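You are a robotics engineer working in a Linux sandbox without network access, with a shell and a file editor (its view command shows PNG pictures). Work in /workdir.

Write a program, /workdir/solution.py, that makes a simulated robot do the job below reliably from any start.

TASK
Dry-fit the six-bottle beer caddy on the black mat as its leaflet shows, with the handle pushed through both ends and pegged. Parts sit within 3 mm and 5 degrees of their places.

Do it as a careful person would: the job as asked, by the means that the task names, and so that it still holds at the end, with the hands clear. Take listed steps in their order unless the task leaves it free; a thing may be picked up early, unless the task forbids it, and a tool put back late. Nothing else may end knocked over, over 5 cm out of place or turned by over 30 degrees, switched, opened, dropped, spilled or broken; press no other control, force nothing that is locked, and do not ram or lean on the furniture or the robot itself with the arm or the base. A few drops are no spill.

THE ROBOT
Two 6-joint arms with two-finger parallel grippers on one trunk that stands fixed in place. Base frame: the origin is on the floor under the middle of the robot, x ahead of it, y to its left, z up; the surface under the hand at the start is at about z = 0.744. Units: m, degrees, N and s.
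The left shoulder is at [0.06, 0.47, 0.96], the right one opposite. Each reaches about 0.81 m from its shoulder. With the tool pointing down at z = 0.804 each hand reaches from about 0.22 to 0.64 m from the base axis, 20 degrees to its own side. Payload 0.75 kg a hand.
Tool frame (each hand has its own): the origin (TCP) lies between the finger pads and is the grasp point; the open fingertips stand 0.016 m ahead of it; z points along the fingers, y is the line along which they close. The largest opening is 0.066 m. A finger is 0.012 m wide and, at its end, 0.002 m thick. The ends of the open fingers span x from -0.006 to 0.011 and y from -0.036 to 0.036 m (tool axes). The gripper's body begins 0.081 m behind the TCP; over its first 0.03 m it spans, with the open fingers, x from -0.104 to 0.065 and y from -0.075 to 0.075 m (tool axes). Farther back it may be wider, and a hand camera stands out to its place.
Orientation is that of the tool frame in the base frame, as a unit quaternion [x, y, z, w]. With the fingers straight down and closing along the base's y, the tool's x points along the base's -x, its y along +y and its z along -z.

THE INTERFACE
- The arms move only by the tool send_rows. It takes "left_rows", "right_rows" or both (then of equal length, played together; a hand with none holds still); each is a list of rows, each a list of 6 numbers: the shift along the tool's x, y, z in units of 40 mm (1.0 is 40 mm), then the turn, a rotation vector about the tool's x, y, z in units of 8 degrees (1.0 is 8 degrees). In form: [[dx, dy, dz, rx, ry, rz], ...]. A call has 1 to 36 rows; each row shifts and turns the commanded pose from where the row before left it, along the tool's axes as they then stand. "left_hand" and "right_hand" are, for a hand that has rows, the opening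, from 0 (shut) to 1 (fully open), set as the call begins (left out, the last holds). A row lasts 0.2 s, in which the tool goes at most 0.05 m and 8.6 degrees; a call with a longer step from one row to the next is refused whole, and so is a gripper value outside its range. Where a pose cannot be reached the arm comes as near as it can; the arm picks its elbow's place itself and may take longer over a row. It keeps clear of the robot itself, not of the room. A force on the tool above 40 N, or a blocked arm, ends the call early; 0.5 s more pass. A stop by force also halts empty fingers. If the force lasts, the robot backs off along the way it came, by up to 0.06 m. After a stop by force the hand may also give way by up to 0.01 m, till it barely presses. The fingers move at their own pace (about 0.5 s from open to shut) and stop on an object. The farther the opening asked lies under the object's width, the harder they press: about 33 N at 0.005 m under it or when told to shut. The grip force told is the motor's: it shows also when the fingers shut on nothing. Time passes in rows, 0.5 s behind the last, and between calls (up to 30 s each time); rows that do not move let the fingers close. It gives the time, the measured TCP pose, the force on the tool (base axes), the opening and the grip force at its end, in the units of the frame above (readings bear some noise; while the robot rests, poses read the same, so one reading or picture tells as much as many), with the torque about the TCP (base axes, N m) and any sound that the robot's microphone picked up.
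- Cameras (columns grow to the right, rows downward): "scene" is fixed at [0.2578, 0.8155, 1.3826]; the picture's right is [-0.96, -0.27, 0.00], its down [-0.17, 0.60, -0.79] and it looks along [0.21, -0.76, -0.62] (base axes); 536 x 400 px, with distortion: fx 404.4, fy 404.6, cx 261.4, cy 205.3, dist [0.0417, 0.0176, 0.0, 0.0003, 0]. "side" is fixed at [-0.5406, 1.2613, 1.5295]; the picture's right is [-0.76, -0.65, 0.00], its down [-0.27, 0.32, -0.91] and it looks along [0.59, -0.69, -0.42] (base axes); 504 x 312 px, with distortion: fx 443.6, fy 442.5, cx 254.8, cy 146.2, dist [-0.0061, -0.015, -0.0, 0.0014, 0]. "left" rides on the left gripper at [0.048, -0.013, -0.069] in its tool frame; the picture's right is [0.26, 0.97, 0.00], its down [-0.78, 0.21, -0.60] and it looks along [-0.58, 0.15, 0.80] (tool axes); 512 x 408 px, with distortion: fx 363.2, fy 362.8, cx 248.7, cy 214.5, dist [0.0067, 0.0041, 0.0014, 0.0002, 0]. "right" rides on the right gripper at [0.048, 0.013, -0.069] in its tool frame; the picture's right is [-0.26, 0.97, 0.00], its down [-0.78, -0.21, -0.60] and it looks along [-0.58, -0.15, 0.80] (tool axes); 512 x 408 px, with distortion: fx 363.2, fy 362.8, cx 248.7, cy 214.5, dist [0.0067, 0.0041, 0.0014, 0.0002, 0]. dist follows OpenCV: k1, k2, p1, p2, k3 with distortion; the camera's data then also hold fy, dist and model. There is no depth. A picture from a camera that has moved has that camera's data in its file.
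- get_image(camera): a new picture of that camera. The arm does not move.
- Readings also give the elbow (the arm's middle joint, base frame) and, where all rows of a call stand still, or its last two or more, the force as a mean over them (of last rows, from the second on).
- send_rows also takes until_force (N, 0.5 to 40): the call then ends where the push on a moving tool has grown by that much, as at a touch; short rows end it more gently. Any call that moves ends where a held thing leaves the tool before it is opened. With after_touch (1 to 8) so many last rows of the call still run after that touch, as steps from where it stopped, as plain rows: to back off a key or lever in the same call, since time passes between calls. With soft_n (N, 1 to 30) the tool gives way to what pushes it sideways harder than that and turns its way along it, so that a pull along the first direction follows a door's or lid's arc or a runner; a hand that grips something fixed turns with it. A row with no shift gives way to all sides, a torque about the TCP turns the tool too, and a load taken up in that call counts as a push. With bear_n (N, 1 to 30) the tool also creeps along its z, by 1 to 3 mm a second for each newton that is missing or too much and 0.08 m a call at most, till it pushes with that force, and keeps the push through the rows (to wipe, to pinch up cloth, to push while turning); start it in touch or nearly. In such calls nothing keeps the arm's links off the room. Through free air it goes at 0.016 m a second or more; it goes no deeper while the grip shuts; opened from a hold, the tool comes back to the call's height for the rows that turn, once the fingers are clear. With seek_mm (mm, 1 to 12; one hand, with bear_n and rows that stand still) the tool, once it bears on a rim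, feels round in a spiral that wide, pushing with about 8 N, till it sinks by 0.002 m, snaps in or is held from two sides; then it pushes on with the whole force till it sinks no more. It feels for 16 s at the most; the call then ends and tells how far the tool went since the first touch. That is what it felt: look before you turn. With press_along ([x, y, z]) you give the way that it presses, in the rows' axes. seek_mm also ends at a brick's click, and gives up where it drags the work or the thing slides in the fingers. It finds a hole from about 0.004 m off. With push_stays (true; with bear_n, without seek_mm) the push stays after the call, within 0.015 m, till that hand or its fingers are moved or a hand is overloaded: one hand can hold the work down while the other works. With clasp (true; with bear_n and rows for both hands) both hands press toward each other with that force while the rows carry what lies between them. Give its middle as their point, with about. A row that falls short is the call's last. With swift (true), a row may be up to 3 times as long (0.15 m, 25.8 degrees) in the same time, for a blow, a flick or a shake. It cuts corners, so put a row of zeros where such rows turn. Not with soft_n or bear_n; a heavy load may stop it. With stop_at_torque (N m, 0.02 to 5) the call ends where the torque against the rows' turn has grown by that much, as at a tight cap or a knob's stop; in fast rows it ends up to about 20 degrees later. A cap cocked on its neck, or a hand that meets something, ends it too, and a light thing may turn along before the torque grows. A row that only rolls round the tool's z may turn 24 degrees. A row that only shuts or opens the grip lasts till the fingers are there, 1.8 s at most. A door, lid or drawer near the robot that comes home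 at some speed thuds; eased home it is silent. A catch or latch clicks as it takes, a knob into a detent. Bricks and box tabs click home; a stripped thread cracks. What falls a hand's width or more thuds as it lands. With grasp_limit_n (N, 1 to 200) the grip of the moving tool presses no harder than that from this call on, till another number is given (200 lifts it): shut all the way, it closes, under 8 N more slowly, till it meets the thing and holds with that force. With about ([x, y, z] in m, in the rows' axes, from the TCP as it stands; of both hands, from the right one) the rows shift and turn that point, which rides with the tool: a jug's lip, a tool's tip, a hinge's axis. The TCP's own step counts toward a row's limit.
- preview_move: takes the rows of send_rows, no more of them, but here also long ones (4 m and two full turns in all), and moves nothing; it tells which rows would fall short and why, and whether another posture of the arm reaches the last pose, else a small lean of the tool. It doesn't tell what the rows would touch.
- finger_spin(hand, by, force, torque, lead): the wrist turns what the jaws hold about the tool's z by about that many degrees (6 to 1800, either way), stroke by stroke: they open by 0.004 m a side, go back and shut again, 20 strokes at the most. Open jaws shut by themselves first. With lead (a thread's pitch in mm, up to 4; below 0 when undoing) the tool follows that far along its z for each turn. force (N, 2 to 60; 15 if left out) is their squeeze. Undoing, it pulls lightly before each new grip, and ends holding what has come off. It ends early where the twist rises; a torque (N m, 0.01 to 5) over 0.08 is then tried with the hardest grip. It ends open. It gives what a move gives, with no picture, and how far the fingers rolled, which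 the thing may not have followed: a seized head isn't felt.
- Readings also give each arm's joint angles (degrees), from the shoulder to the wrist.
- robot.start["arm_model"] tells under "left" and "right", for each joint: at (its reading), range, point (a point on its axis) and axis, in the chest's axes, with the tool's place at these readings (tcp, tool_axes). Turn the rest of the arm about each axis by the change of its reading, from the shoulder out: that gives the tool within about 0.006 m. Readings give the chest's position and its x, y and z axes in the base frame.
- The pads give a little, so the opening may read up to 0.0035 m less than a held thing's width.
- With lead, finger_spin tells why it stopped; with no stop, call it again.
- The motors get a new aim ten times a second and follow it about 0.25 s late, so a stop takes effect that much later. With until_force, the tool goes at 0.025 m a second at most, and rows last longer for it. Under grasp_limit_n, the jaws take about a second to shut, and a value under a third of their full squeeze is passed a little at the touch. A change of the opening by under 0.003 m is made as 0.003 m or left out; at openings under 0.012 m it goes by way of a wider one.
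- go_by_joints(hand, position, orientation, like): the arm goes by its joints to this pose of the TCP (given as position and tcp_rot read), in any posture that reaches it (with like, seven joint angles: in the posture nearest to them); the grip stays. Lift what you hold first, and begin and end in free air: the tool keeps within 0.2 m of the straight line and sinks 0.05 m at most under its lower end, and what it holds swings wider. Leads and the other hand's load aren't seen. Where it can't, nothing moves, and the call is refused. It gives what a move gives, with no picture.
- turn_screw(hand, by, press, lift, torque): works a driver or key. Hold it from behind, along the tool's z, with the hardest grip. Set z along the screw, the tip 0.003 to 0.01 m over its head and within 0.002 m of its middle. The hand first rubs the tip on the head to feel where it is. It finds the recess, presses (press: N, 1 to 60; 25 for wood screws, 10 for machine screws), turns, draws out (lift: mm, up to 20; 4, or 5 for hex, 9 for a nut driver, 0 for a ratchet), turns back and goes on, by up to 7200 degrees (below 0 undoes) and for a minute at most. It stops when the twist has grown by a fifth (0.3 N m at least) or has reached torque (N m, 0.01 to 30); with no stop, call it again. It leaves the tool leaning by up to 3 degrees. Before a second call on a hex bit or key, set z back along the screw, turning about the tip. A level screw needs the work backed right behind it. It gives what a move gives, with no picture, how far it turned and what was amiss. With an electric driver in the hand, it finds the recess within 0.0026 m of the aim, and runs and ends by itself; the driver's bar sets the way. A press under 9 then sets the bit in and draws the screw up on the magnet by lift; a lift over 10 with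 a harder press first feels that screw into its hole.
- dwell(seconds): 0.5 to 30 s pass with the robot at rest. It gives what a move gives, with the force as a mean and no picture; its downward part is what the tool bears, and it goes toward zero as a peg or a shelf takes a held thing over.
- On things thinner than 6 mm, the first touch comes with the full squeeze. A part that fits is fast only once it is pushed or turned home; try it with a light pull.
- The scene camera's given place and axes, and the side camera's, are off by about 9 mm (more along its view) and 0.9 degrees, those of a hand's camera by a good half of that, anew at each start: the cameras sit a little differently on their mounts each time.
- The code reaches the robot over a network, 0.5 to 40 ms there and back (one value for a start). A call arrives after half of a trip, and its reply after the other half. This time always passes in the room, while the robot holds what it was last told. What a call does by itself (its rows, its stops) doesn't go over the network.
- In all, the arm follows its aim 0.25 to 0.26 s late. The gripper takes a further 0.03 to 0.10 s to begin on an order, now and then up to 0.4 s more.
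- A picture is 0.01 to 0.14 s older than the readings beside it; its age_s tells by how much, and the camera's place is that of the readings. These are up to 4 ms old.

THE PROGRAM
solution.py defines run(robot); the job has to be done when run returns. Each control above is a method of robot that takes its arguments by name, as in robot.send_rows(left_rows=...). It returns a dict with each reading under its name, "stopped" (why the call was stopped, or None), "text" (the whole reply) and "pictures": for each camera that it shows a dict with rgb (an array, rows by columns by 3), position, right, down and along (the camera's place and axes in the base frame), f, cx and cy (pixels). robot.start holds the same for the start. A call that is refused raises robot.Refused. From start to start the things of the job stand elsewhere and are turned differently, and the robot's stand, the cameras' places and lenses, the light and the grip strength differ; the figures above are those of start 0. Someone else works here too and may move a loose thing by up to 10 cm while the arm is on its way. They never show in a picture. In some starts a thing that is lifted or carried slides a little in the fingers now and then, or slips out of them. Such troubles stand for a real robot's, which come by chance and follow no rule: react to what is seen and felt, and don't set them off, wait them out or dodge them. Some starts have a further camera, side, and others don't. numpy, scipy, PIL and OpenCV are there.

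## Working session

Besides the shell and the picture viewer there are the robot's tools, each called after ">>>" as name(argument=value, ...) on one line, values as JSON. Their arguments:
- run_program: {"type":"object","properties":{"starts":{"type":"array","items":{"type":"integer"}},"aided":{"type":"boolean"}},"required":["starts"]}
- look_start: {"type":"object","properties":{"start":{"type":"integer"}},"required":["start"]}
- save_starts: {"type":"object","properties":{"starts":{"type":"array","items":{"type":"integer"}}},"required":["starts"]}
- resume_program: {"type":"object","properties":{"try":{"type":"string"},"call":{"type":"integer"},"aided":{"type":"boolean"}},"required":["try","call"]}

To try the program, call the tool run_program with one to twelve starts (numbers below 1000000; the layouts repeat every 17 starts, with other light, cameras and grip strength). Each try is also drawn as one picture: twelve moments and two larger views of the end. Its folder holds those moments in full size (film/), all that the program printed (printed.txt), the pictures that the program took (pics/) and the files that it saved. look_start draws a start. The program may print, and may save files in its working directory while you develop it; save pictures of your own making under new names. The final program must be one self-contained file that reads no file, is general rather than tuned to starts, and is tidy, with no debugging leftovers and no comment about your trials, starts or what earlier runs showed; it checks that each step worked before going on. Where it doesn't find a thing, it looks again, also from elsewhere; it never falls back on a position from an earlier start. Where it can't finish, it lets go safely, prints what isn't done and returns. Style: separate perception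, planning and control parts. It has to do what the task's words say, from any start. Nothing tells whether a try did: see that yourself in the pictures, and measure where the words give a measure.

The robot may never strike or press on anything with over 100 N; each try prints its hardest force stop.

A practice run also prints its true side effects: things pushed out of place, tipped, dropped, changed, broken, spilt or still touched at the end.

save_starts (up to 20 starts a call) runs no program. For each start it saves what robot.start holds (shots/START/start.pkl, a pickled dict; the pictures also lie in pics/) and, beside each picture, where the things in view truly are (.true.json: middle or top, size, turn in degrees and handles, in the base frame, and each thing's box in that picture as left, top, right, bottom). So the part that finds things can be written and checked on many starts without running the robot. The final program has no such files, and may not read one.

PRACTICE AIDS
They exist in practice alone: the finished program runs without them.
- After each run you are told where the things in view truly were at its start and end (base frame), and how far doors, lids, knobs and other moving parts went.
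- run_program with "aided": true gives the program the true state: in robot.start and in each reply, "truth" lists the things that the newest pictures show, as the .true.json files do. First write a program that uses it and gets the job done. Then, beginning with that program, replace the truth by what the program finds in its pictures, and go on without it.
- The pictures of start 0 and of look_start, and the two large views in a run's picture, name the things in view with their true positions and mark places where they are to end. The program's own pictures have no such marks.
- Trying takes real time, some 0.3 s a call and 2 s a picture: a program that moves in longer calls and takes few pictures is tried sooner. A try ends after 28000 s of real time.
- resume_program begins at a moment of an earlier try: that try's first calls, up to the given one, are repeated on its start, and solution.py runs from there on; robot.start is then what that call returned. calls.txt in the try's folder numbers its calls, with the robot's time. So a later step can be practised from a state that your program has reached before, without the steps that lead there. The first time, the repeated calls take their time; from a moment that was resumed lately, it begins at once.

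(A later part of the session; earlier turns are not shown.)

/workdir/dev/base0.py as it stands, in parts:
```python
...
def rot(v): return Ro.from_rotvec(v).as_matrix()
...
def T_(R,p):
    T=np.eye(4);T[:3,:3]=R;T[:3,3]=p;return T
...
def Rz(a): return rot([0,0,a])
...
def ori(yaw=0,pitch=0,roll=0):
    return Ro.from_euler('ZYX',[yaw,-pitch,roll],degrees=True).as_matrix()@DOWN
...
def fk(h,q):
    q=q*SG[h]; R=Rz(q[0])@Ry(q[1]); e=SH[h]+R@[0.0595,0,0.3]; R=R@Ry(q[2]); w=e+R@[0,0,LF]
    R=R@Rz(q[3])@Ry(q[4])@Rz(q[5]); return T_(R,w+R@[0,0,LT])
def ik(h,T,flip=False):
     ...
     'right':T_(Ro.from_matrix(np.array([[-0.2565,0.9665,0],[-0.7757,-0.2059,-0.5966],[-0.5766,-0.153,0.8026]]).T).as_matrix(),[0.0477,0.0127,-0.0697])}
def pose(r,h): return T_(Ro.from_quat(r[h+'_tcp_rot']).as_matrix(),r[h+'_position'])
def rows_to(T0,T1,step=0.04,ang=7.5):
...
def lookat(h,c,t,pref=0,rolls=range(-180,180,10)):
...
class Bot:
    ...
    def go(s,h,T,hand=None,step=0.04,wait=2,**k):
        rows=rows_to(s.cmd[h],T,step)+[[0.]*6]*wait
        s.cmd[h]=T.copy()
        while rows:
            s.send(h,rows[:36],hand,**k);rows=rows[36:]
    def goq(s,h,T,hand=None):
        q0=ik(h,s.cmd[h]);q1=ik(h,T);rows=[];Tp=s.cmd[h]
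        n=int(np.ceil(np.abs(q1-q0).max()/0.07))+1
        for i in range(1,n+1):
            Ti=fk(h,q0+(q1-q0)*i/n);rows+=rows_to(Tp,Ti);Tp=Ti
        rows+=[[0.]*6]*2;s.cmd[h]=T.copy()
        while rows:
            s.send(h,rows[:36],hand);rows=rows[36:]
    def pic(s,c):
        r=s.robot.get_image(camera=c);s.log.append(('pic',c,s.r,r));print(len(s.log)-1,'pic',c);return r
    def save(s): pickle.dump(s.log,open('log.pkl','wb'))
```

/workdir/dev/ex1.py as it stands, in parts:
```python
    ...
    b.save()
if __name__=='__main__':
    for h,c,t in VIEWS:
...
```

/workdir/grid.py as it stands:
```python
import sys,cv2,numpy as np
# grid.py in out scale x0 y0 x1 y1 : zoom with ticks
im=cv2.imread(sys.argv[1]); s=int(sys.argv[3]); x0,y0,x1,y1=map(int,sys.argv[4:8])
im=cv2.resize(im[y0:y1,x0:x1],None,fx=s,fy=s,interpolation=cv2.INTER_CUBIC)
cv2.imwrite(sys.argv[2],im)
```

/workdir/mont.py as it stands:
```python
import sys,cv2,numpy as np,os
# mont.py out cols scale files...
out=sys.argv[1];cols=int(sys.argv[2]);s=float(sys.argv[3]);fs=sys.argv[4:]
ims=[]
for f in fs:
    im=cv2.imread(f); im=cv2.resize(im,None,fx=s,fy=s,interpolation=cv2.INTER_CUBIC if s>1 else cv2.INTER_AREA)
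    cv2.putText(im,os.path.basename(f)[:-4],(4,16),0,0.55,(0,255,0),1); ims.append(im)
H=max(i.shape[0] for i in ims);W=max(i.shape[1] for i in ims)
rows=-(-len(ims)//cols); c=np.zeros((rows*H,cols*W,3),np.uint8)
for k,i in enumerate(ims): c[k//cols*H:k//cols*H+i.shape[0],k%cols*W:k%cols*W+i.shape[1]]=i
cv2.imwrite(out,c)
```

View /workdir/v/a.png

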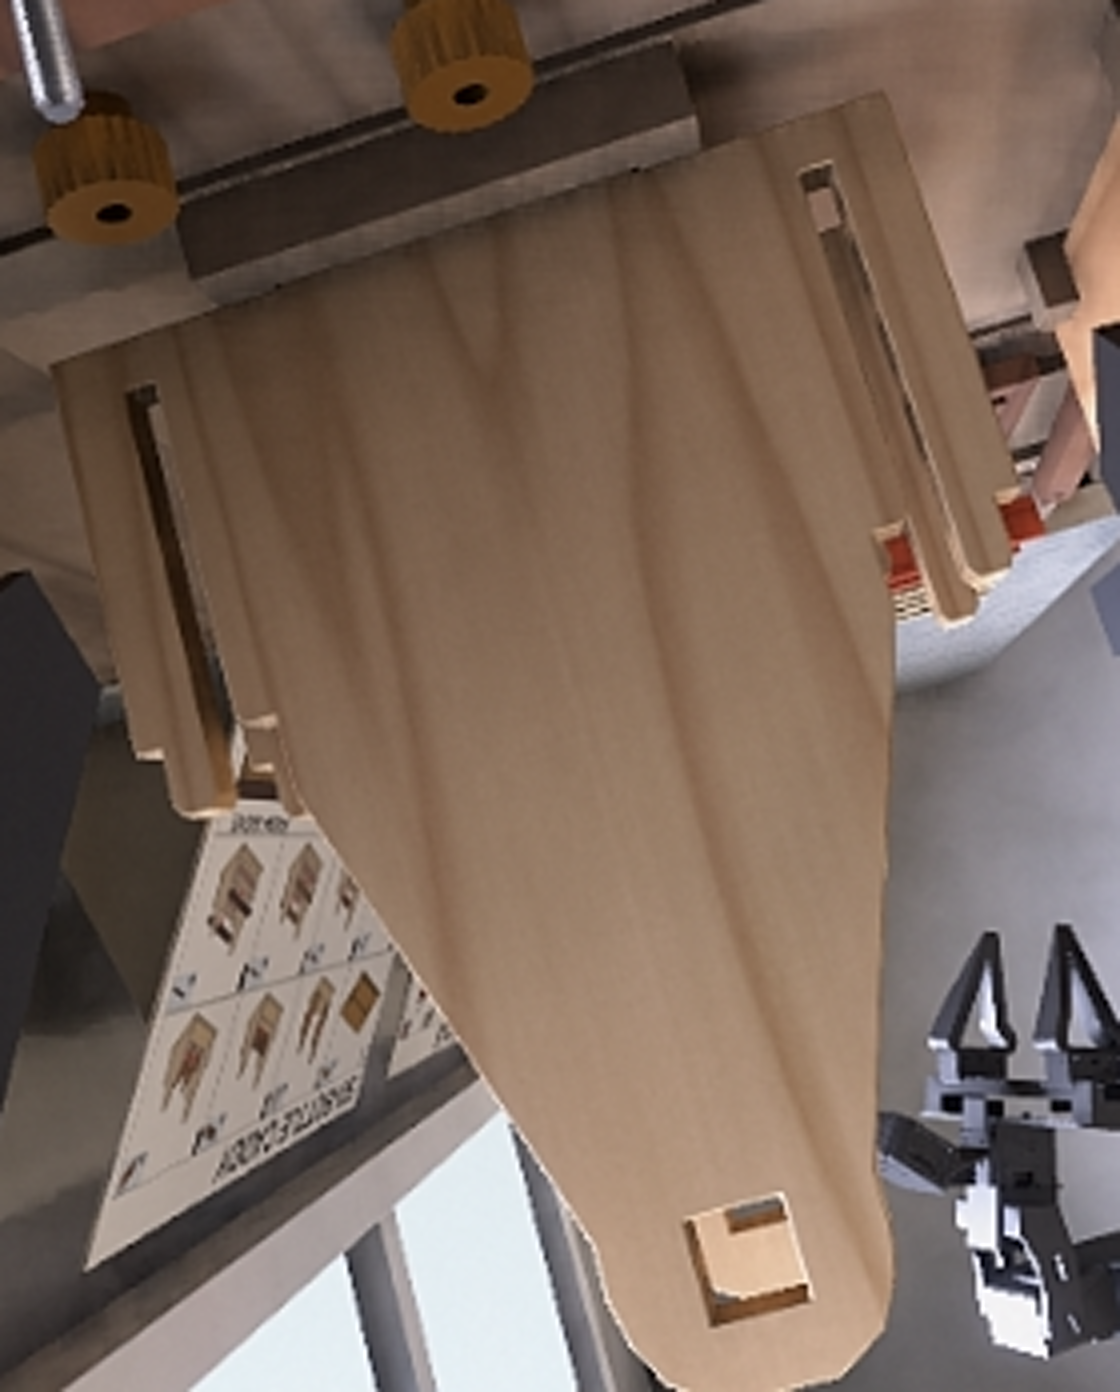

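View /workdir/v/b.png

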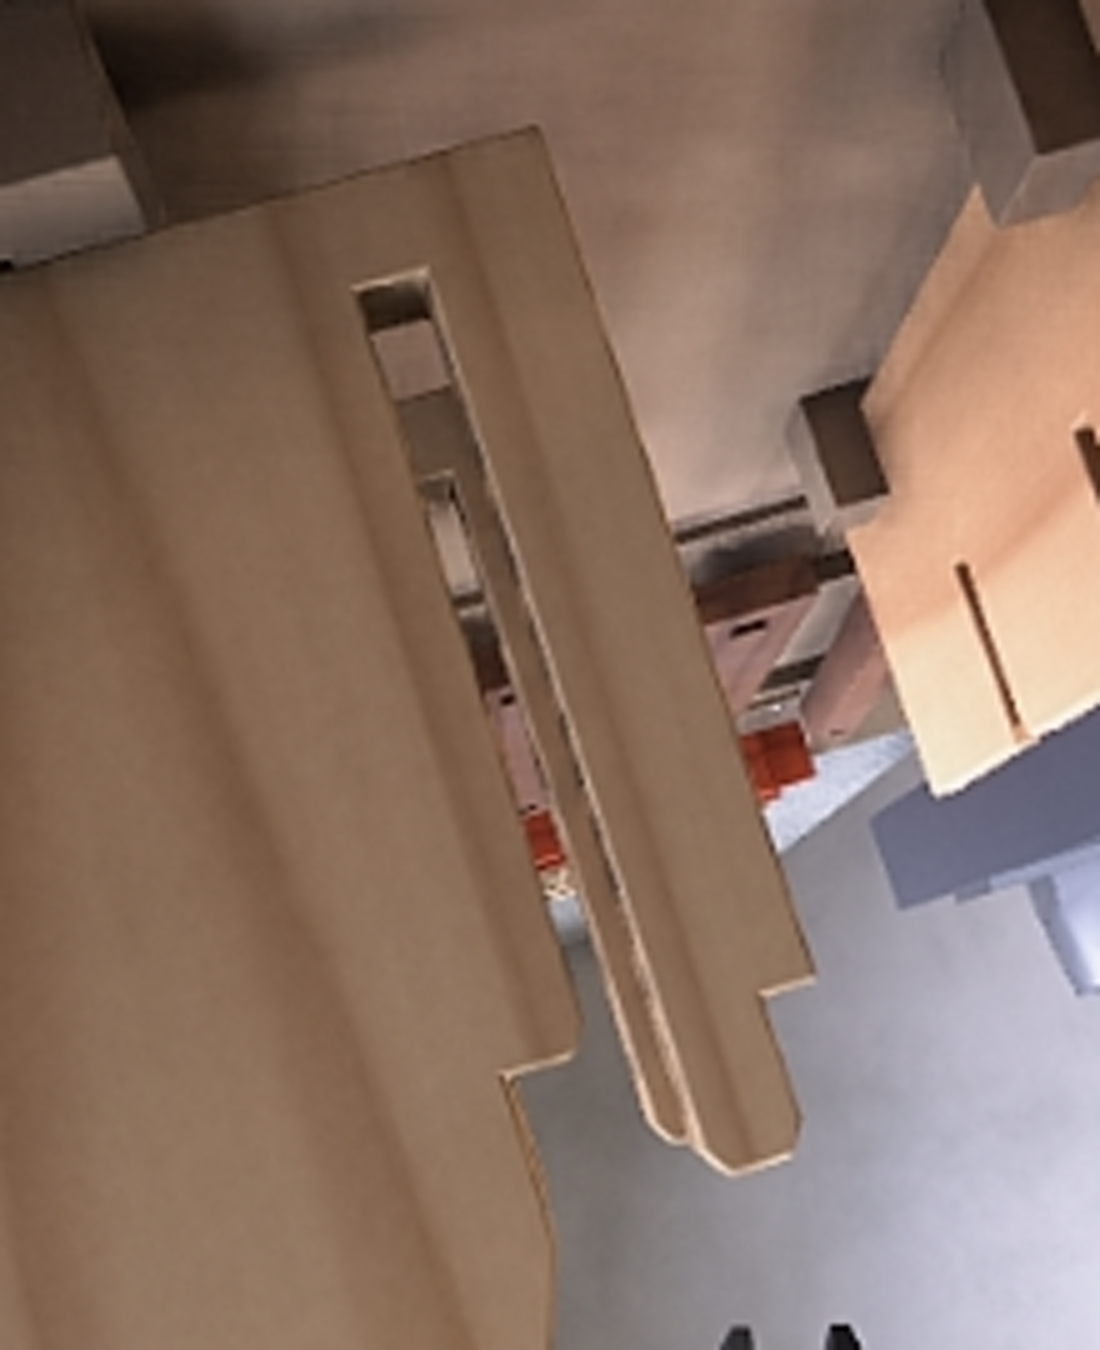

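```bash
cd /workdir; cat > dev/rect0.py <<'E'
import sys; sys.path.insert(0,'dev')
from base0 import *
import json
from scipy.optimize import least_squares
def load(f):
    c=json.load(open(f+'.json')); im=cv2.imread(f+'.png')
    T=T_(Ro.from_matrix(np.c_[c['right'],c['down'],c['along']]).as_matrix(),c['position'])
    K=np.array([[c['f'],0,c['cx']],[0,c['fy'],c['cy']],[0,0,1]])
    return im,T,K,np.array(c['dist'])
def proj(T,K,D,P):
    Q=(P-T[:3,3])@T[:3,:3]
    return cv2.projectPoints(Q.reshape(-1,3),np.zeros(3),np.zeros(3),K,D)[0].reshape(-1,2)
if __name__=='__main__':
    im,T,K,D=load('runs/004_start4/pics/064_right')
    pairs=[((50,367),(882,92)),((128,392),(831,162)),((158,384),(801,173)),((163,752),(997,497)),((274,717),(877,530)),((686,1218),(783,1192)),((709,1327),(809,1300))]
    uv=(np.array(pairs,float)+0.5)/4-0.5+[90,60]
    def cam(x): return T_(rot(x[:3])@T[:3,:3],T[:3,3]+x[3:6])
    def res(x):
        a=np.r_[0.095,x[6:12]];z=np.r_[0.762,x[12:18]]
        P=np.array([[[0.505+s*a[i],-0.4015,z[i]] for s in(1,-1)] for i in range(7)]).reshape(-1,3)
        return (proj(cam(x),K,D,P)-uv.reshape(-1,2)).ravel()
    r=least_squares(res,np.r_[np.zeros(6),.08,.07,.09,.06,.01,.01,.77,.77,.86,.86,.96,.98]);x=r.x
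    print(np.degrees(x[:3]),x[3:6],x[6:12],x[12:],np.abs(r.fun).max())
    u,v=np.meshgrid(np.arange(-110,110,.2),np.arange(260,-20,-.2))
    P=np.c_[0.505+u.ravel()/1000,np.full(u.size,-0.4015),0.762+v.ravel()/1000]
    m=proj(cam(x),K,D,P).reshape(*u.shape,2).astype(np.float32)
    o=cv2.remap(im,m[...,0],m[...,1],cv2.INTER_CUBIC)
    for k in range(-110,110,10): o[:,(k+110)*5]=(o[:,(k+110)*5]*0.7+(0,70,0)); cv2.putText(o,str(k),((k+110)*5,12),0,.4,(0,255,0))
    for k in range(260,-20,-10): o[(260-k)*5]=(o[(260-k)*5]*0.7+(0,70,0)); cv2.putText(o,str(k),(0,(260-k)*5),0,.4,(0,255,0))
    cv2.imwrite('v/a.png',o)
E
python3 dev/rect0.py
```

```text
[-3.8994 -0.1809  0.7135] [-0.0066  0.0106  0.0046] [0.0796 0.0728 0.0887 0.0643 0.0093 0.0095] [0.7736 0.7739 0.8531 0.8527 0.9672 0.9861] 0.7394917173946283
```

View /workdir/v/a.png

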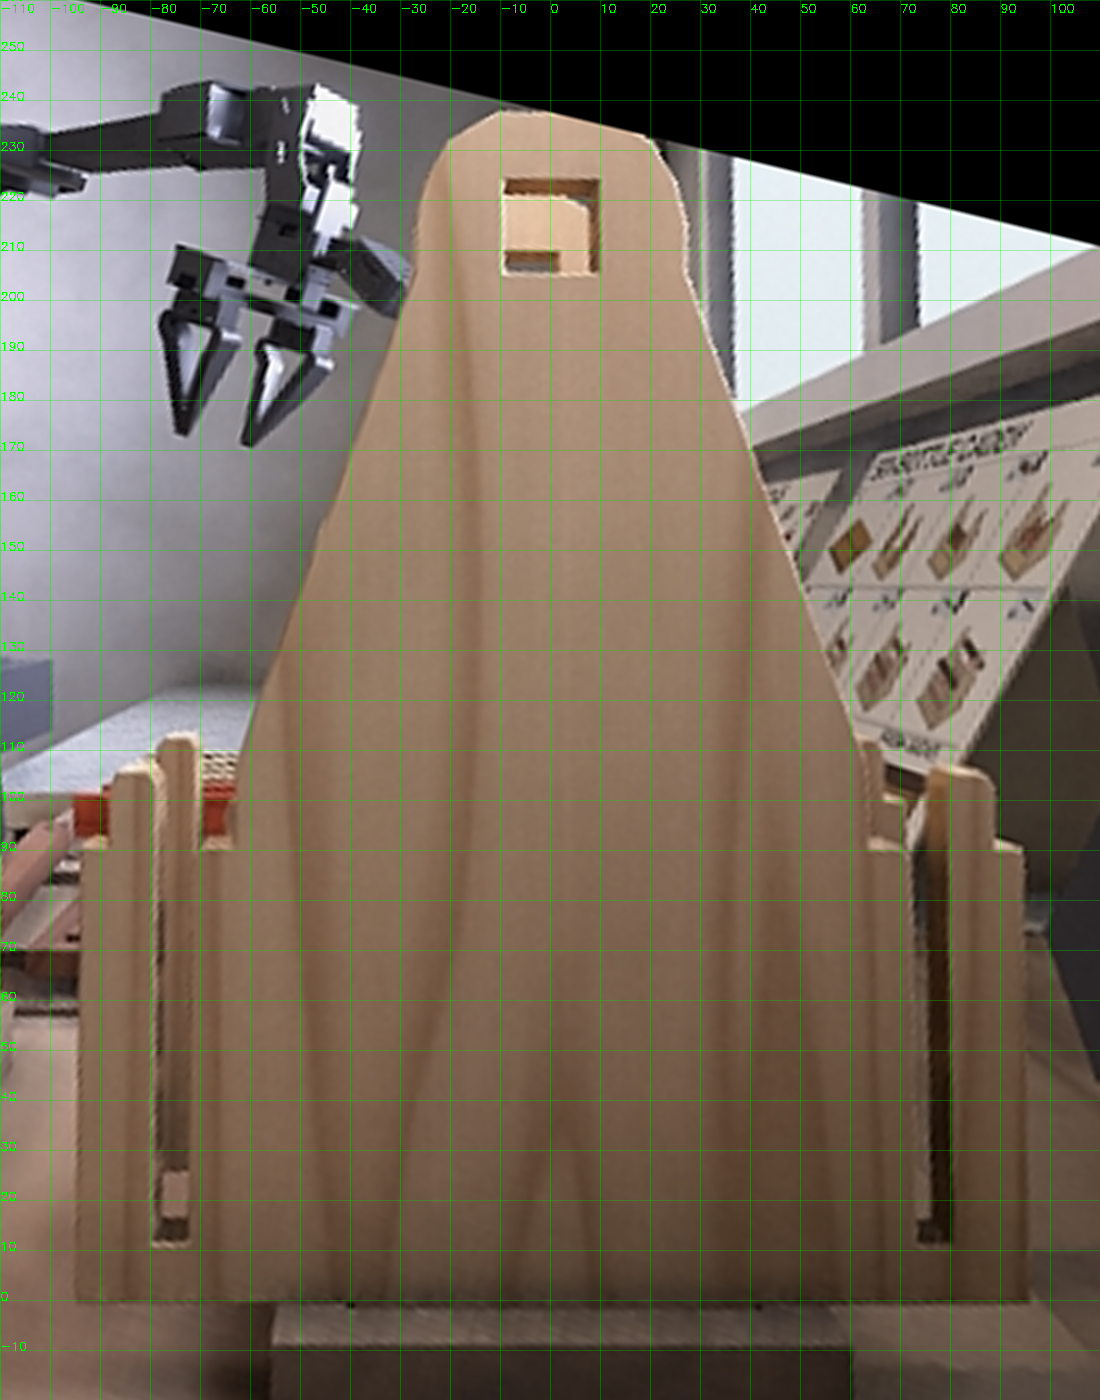

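```bash
cd /workdir
cat > dev/ex2.py <<'E'
def run(robot):
    b=Bot(robot)
    b.goq('right',T_(ori(0),[0.25,-0.3,1.1]))
    # right hand horizontal, pointing to +y
    Rr=np.c_[[0,0,-1.],[-1,0,0],[0,1,0]] if False else None
    z=np.array([0.3,0.8,-0.5]);z/=np.linalg.norm(z);y=np.cross([0,0,1],z);y/=np.linalg.norm(y)
    R0=np.c_[np.cross(y,z),y,z]
    p=np.array([0.40,-0.02,1.05])
    b.goq('left',T_(ori(0),[0.3,0.3,1.1]))
    for roll in (0,45,90,135,-45,-90,-135):
        T=T_(R0@Rz(np.radians(roll)),p)
        if ik('right',T) is None: print('no',roll);continue
        b.goq('right',T,hand=1.0 if roll in(0,90,-90,45) else 0.2)
        for c,t in (((0.22,0.10,1.15),p-z*0.06),((0.42,0.17,1.15),p-z*0.05)):
            if c[0]>0.4 and roll not in (0,90): continue
            b.goq('left',lookat('left',c,t));b.pic('left')
    b.goq('right',T_(ori(0),[0.25,-0.3,1.1]))
    b.goq('left',T_(ori(0,10),[0.55,0.25,0.98]))
    for w in (1,0.7,0.4,0.2,0.1,0):
        b.go('left',b.cmd['left'],hand=w,wait=4);b.pic('left')
    b.goq('left',T_(ori(-40,35),[0.50,0.1,0.95]),hand=1)
    q0=ik('left',b.cmd['left'])
    for j in range(6):
        q=q0.copy()
        for d in [1]*3+[-0.2]*12+[0.2]*10+[-2.6]:
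            q[j]+=np.radians(d); b.go('left',fk('left',q),wait=1)
    for i in range(3):
        b.r=robot.dwell(seconds=5);b.log.append(('move','left',b.cmd['left'],b.r))
    b.save()
E
cat dev/base0.py dev/ex2.py | sed 's/^        print(len(s.log)-1,h,.cmd/        if s.r["stopped"]: print(len(s.log)-1,h,'"'"'cmd/' > solution.py
```

```text
(no output)
```

>>> run_program(starts=[4])

```text
start 4: the program ran to its end; ended at 265 s after 204 calls; force stops 0; side effects: none; picture: runs/005_start4/film.png
truly, at the start (base frame, m): caddy floor middle [0.552, -0.002, 0.751], turned -90.0 degrees; end panel middle [0.505, -0.332, 0.874], turned 0.0 degrees; pale slat middle [0.419, 0.395, 0.763], turned 0.0 degrees; red slat middle [0.419, 0.227, 0.763], turned 0.0 degrees; pale slat middle [0.419, 0.311, 0.763], turned 0.0 degrees; top rail middle [0.35, -0.002, 0.757], turned -90.0 degrees; short divider middle [0.505, -0.207, 0.781], turned 0.0 degrees; handle peg middle [0.567, 0.271, 0.772], turned -176.0 degrees; end panel middle [0.505, -0.395, 0.874], turned 0.0 degrees; pale slat middle [0.419, 0.353, 0.763], turned 0.0 degrees; red slat middle [0.419, 0.185, 0.763], turned 0.0 degrees; pale slat middle [0.419, 0.269, 0.763], turned 0.0 degrees; top rail middle [0.412, -0.002, 0.757], turned -90.0 degrees; short divider middle [0.505, -0.267, 0.781], turned 0.0 degrees; handle peg middle [0.59, 0.177, 0.77], turned 119.0 degrees; long divider middle [0.335, -0.292, 0.786], turned -90.0 degrees
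truly, at the end (base frame, m): caddy floor middle [0.552, -0.002, 0.751], turned -90.0 degrees; end panel middle [0.505, -0.332, 0.874], turned 0.0 degrees; pale slat middle [0.419, 0.395, 0.763], turned 0.0 degrees; red slat middle [0.419, 0.227, 0.763], turned 0.0 degrees; pale slat middle [0.419, 0.311, 0.763], turned 0.0 degrees; top rail middle [0.35, -0.002, 0.757], turned -90.0 degrees; short divider middle [0.505, -0.207, 0.781], turned 0.0 degrees; handle peg middle [0.567, 0.271, 0.772], turned -176.0 degrees; end panel middle [0.505, -0.395, 0.874], turned 0.0 degrees; pale slat middle [0.419, 0.353, 0.763], turned 0.0 degrees; red slat middle [0.419, 0.185, 0.763], turned 0.0 degrees; pale slat middle [0.419, 0.269, 0.763], turned 0.0 degrees; top rail middle [0.412, -0.002, 0.757], turned -90.0 degrees; short divider middle [0.505, -0.267, 0.781], turned 0.0 degrees; handle peg middle [0.59, 0.177, 0.77], turned 119.0 degrees; long divider middle [0.335, -0.292, 0.786], turned -90.0 degrees
5 pic left
7 pic left
10 pic left
13 pic left
15 pic left
18 pic left
22 pic left
25 pic left
30 pic left
34 pic left
36 pic left
38 pic left
40 pic left
42 pic left
44 pic left
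```

```bash
cd /workdir; R=$(ls -d runs/* | tail -1); F=($(ls $R/pics/*.png | grep -v 000_)); echo ${#F[@]}; python3 mont.py v/a.png 4 1 ${F[@]}
cat > dev/an2.py <<'E'
import sys; sys.path.insert(0,'dev')
from base0 import *
L=pickle.load(open(sys.argv[1]+'/log.pkl','rb'))
M=[l for l in L if l[0]=='move'][-(26*6+3):]
for j in range(6):
    print('joint',j)
    qc=np.degrees([ik('left',m[2]) for m in M[j*26:j*26+26]]); qm=np.array([m[3]['left_joint angles'] for m in M[j*26:j*26+26]])[:,[0,1,3,4,5,6]]
    qi=np.degrees([ik('left',pose(m[3],'left')) for m in M[j*26:j*26+26]])
    print(' cmd',(qc[:,j]-qc[0,j]).round(1).tolist());print(' got',(qm[:,j]-qc[0,j]).round(1).tolist()); print(' err others',(qm-qc)[[0,12,25]].round(2).tolist())
for m in M[-4:]: print(m[3]['left_position'],m[3]['left_joint angles'],m[3]['left_elbow'],m[3]['left_contact_force'])
E
python3 dev/an2.py $R
```

```text
15
joint 0
 cmd [0.0, 1.0, 2.0, 1.8, 1.6, 1.4, 1.2, 1.0, 0.8, 0.6, 0.4, 0.2, 0.0, -0.2, -0.4, -0.2, 0.0, 0.2, 0.4, 0.6, 0.8, 1.0, 1.2, 1.4, 1.6, -1.0]
 got [-0.2, 0.8, 1.8, 1.8, 1.7, 1.7, 1.3, 1.1, 1.0, 0.7, 0.4, 0.3, 0.3, -0.1, -0.3, -0.3, -0.1, 0.0, 0.3, 0.3, 0.4, 0.7, 0.9, 1.2, 1.5, -1.3]
 err others [[-0.18, 1.13, -0.17, 0.67, 0.24, -0.42], [0.32, 0.93, -0.07, 0.37, 0.44, -0.32], [-0.28, 0.73, -0.27, 0.37, 0.64, -0.32]]
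joint 1
 cmd [0.0, 1.0, 2.0, 1.8, 1.6, 1.4, 1.2, 1.0, 0.8, 0.6, 0.4, 0.2, 0.0, -0.2, -0.4, -0.2, 0.0, 0.2, 0.4, 0.6, 0.8, 1.0, 1.2, 1.4, 1.6, -1.0]
 got [-0.3, 0.2, 1.3, 1.4, 1.4, 1.4, 1.4, 1.4, 1.4, 1.4, 1.3, 1.3, 1.2, 0.8, 0.8, 0.7, 0.7, 0.7, 0.7, 0.7, 0.7, 0.7, 0.8, 0.9, 1.1, 0.3]
 err others [[-0.28, -0.27, -0.07, 0.37, -0.06, -0.22], [-0.08, 1.23, 0.03, 0.27, 0.44, -0.12], [0.02, 1.33, 0.03, 0.77, 0.24, -0.52]]
joint 2
 cmd [0.0, 1.0, 2.0, 1.8, 1.6, 1.4, 1.2, 1.0, 0.8, 0.6, 0.4, 0.2, 0.0, -0.2, -0.4, -0.2, 0.0, 0.2, 0.4, 0.6, 0.8, 1.0, 1.2, 1.4, 1.6, -1.0]
 got [-0.4, 0.2, 1.6, 1.6, 1.6, 1.6, 1.5, 1.5, 0.9, 0.9, 0.8, 0.6, 0.2, 0.1, -0.3, -0.3, -0.1, -0.1, 0.0, 0.3, 0.5, 0.5, 0.8, 0.9, 0.9, -0.6]
 err others [[0.02, 1.23, -0.37, 0.67, 0.04, -0.52], [0.02, 0.93, 0.23, 0.67, 0.64, -0.62], [-0.08, 0.73, 0.43, 0.17, 0.34, -0.02]]
joint 3
 cmd [0.0, 1.0, 2.0, 1.8, 1.6, 1.4, 1.2, 1.0, 0.8, 0.6, 0.4, 0.2, 0.0, -0.2, -0.4, -0.2, 0.0, 0.2, 0.4, 0.6, 0.8, 1.0, 1.2, 1.4, 1.6, -1.0]
 got [0.4, 0.8, 2.6, 2.3, 2.3, 1.8, 1.7, 1.7, 0.9, 0.9, 1.1, 1.1, 0.3, 0.3, 0.3, 0.2, 0.2, 0.2, 0.8, 0.8, 1.5, 1.5, 1.5, 1.5, 2.1, -0.2]
 err others [[-0.08, 0.73, 0.23, 0.37, 0.44, -0.32], [0.02, 0.53, 0.03, 0.27, 0.14, -0.12], [0.02, 0.43, -0.07, 0.77, 0.24, -0.42]]
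joint 4
 cmd [0.0, 1.0, 2.0, 1.8, 1.6, 1.4, 1.2, 1.0, 0.8, 0.6, 0.4, 0.2, 0.0, -0.2, -0.4, -0.2, 0.0, 0.2, 0.4, 0.6, 0.8, 1.0, 1.2, 1.4, 1.6, -1.0]
 got [0.0, 1.3, 2.2, 2.0, 2.0, 1.8, 1.5, 1.5, 1.3, 1.0, 0.7, 0.7, 0.5, 0.5, 0.5, 0.5, 0.2, -0.1, 0.5, 0.5, 0.9, 0.9, 0.9, 1.2, 1.7, -0.5]
 err others [[0.02, 0.43, -0.07, 0.57, 0.04, -0.42], [0.02, 0.43, -0.17, 0.67, 0.54, -0.32], [0.02, 0.33, 0.03, 0.27, 0.54, -0.32]]
joint 5
 cmd [0.0, 1.0, 2.0, 1.8, 1.6, 1.4, 1.2, 1.0, 0.8, 0.6, 0.4, 0.2, -0.0, -0.2, -0.4, -0.2, -0.0, 0.2, 0.4, 0.6, 0.8, 1.0, 1.2, 1.4, 1.6, -1.0]
 got [-0.4, 0.9, 1.3, 1.3, 1.3, 1.3, 0.9, 0.9, 0.4, 0.4, 0.4, -0.0, -0.0, -0.2, -0.2, -0.5, -0.5, 0.3, 0.4, 0.3, 0.2, 0.8, 0.9, 0.9, 1.9, -1.5]
 err others [[0.02, 0.33, 0.03, 0.47, 0.24, -0.42], [0.02, 0.33, -0.07, 0.57, 0.44, -0.02], [0.02, 0.23, -0.07, 0.67, 0.54, -0.52]]
[0.4977, 0.0991, 0.947] [40.1, 24.2, 0.0, 84.7, 0.6, 36.8, -0.4] [0.1959, 0.356, 1.2089] [-9.7, 6.2, -2.9]
[0.4983, 0.0985, 0.9483] [40.1, 24.2, 0.0, 84.5, 0.7, 36.8, -0.4] [0.1959, 0.356, 1.2089] [-6.5, 4.9, -2.2]
[0.4989, 0.0986, 0.9486] [40.1, 24.3, 0.0, 84.4, 0.7, 36.9, -0.4] [0.1959, 0.356, 1.2089] [-3.7, 2.8, -1.4]
[0.4991, 0.0985, 0.9489] [40.1, 24.3, 0.0, 84.3, 0.7, 36.9, -0.4] [0.1959, 0.356, 1.2089] [-2.4, 2.4, -0.8]
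```

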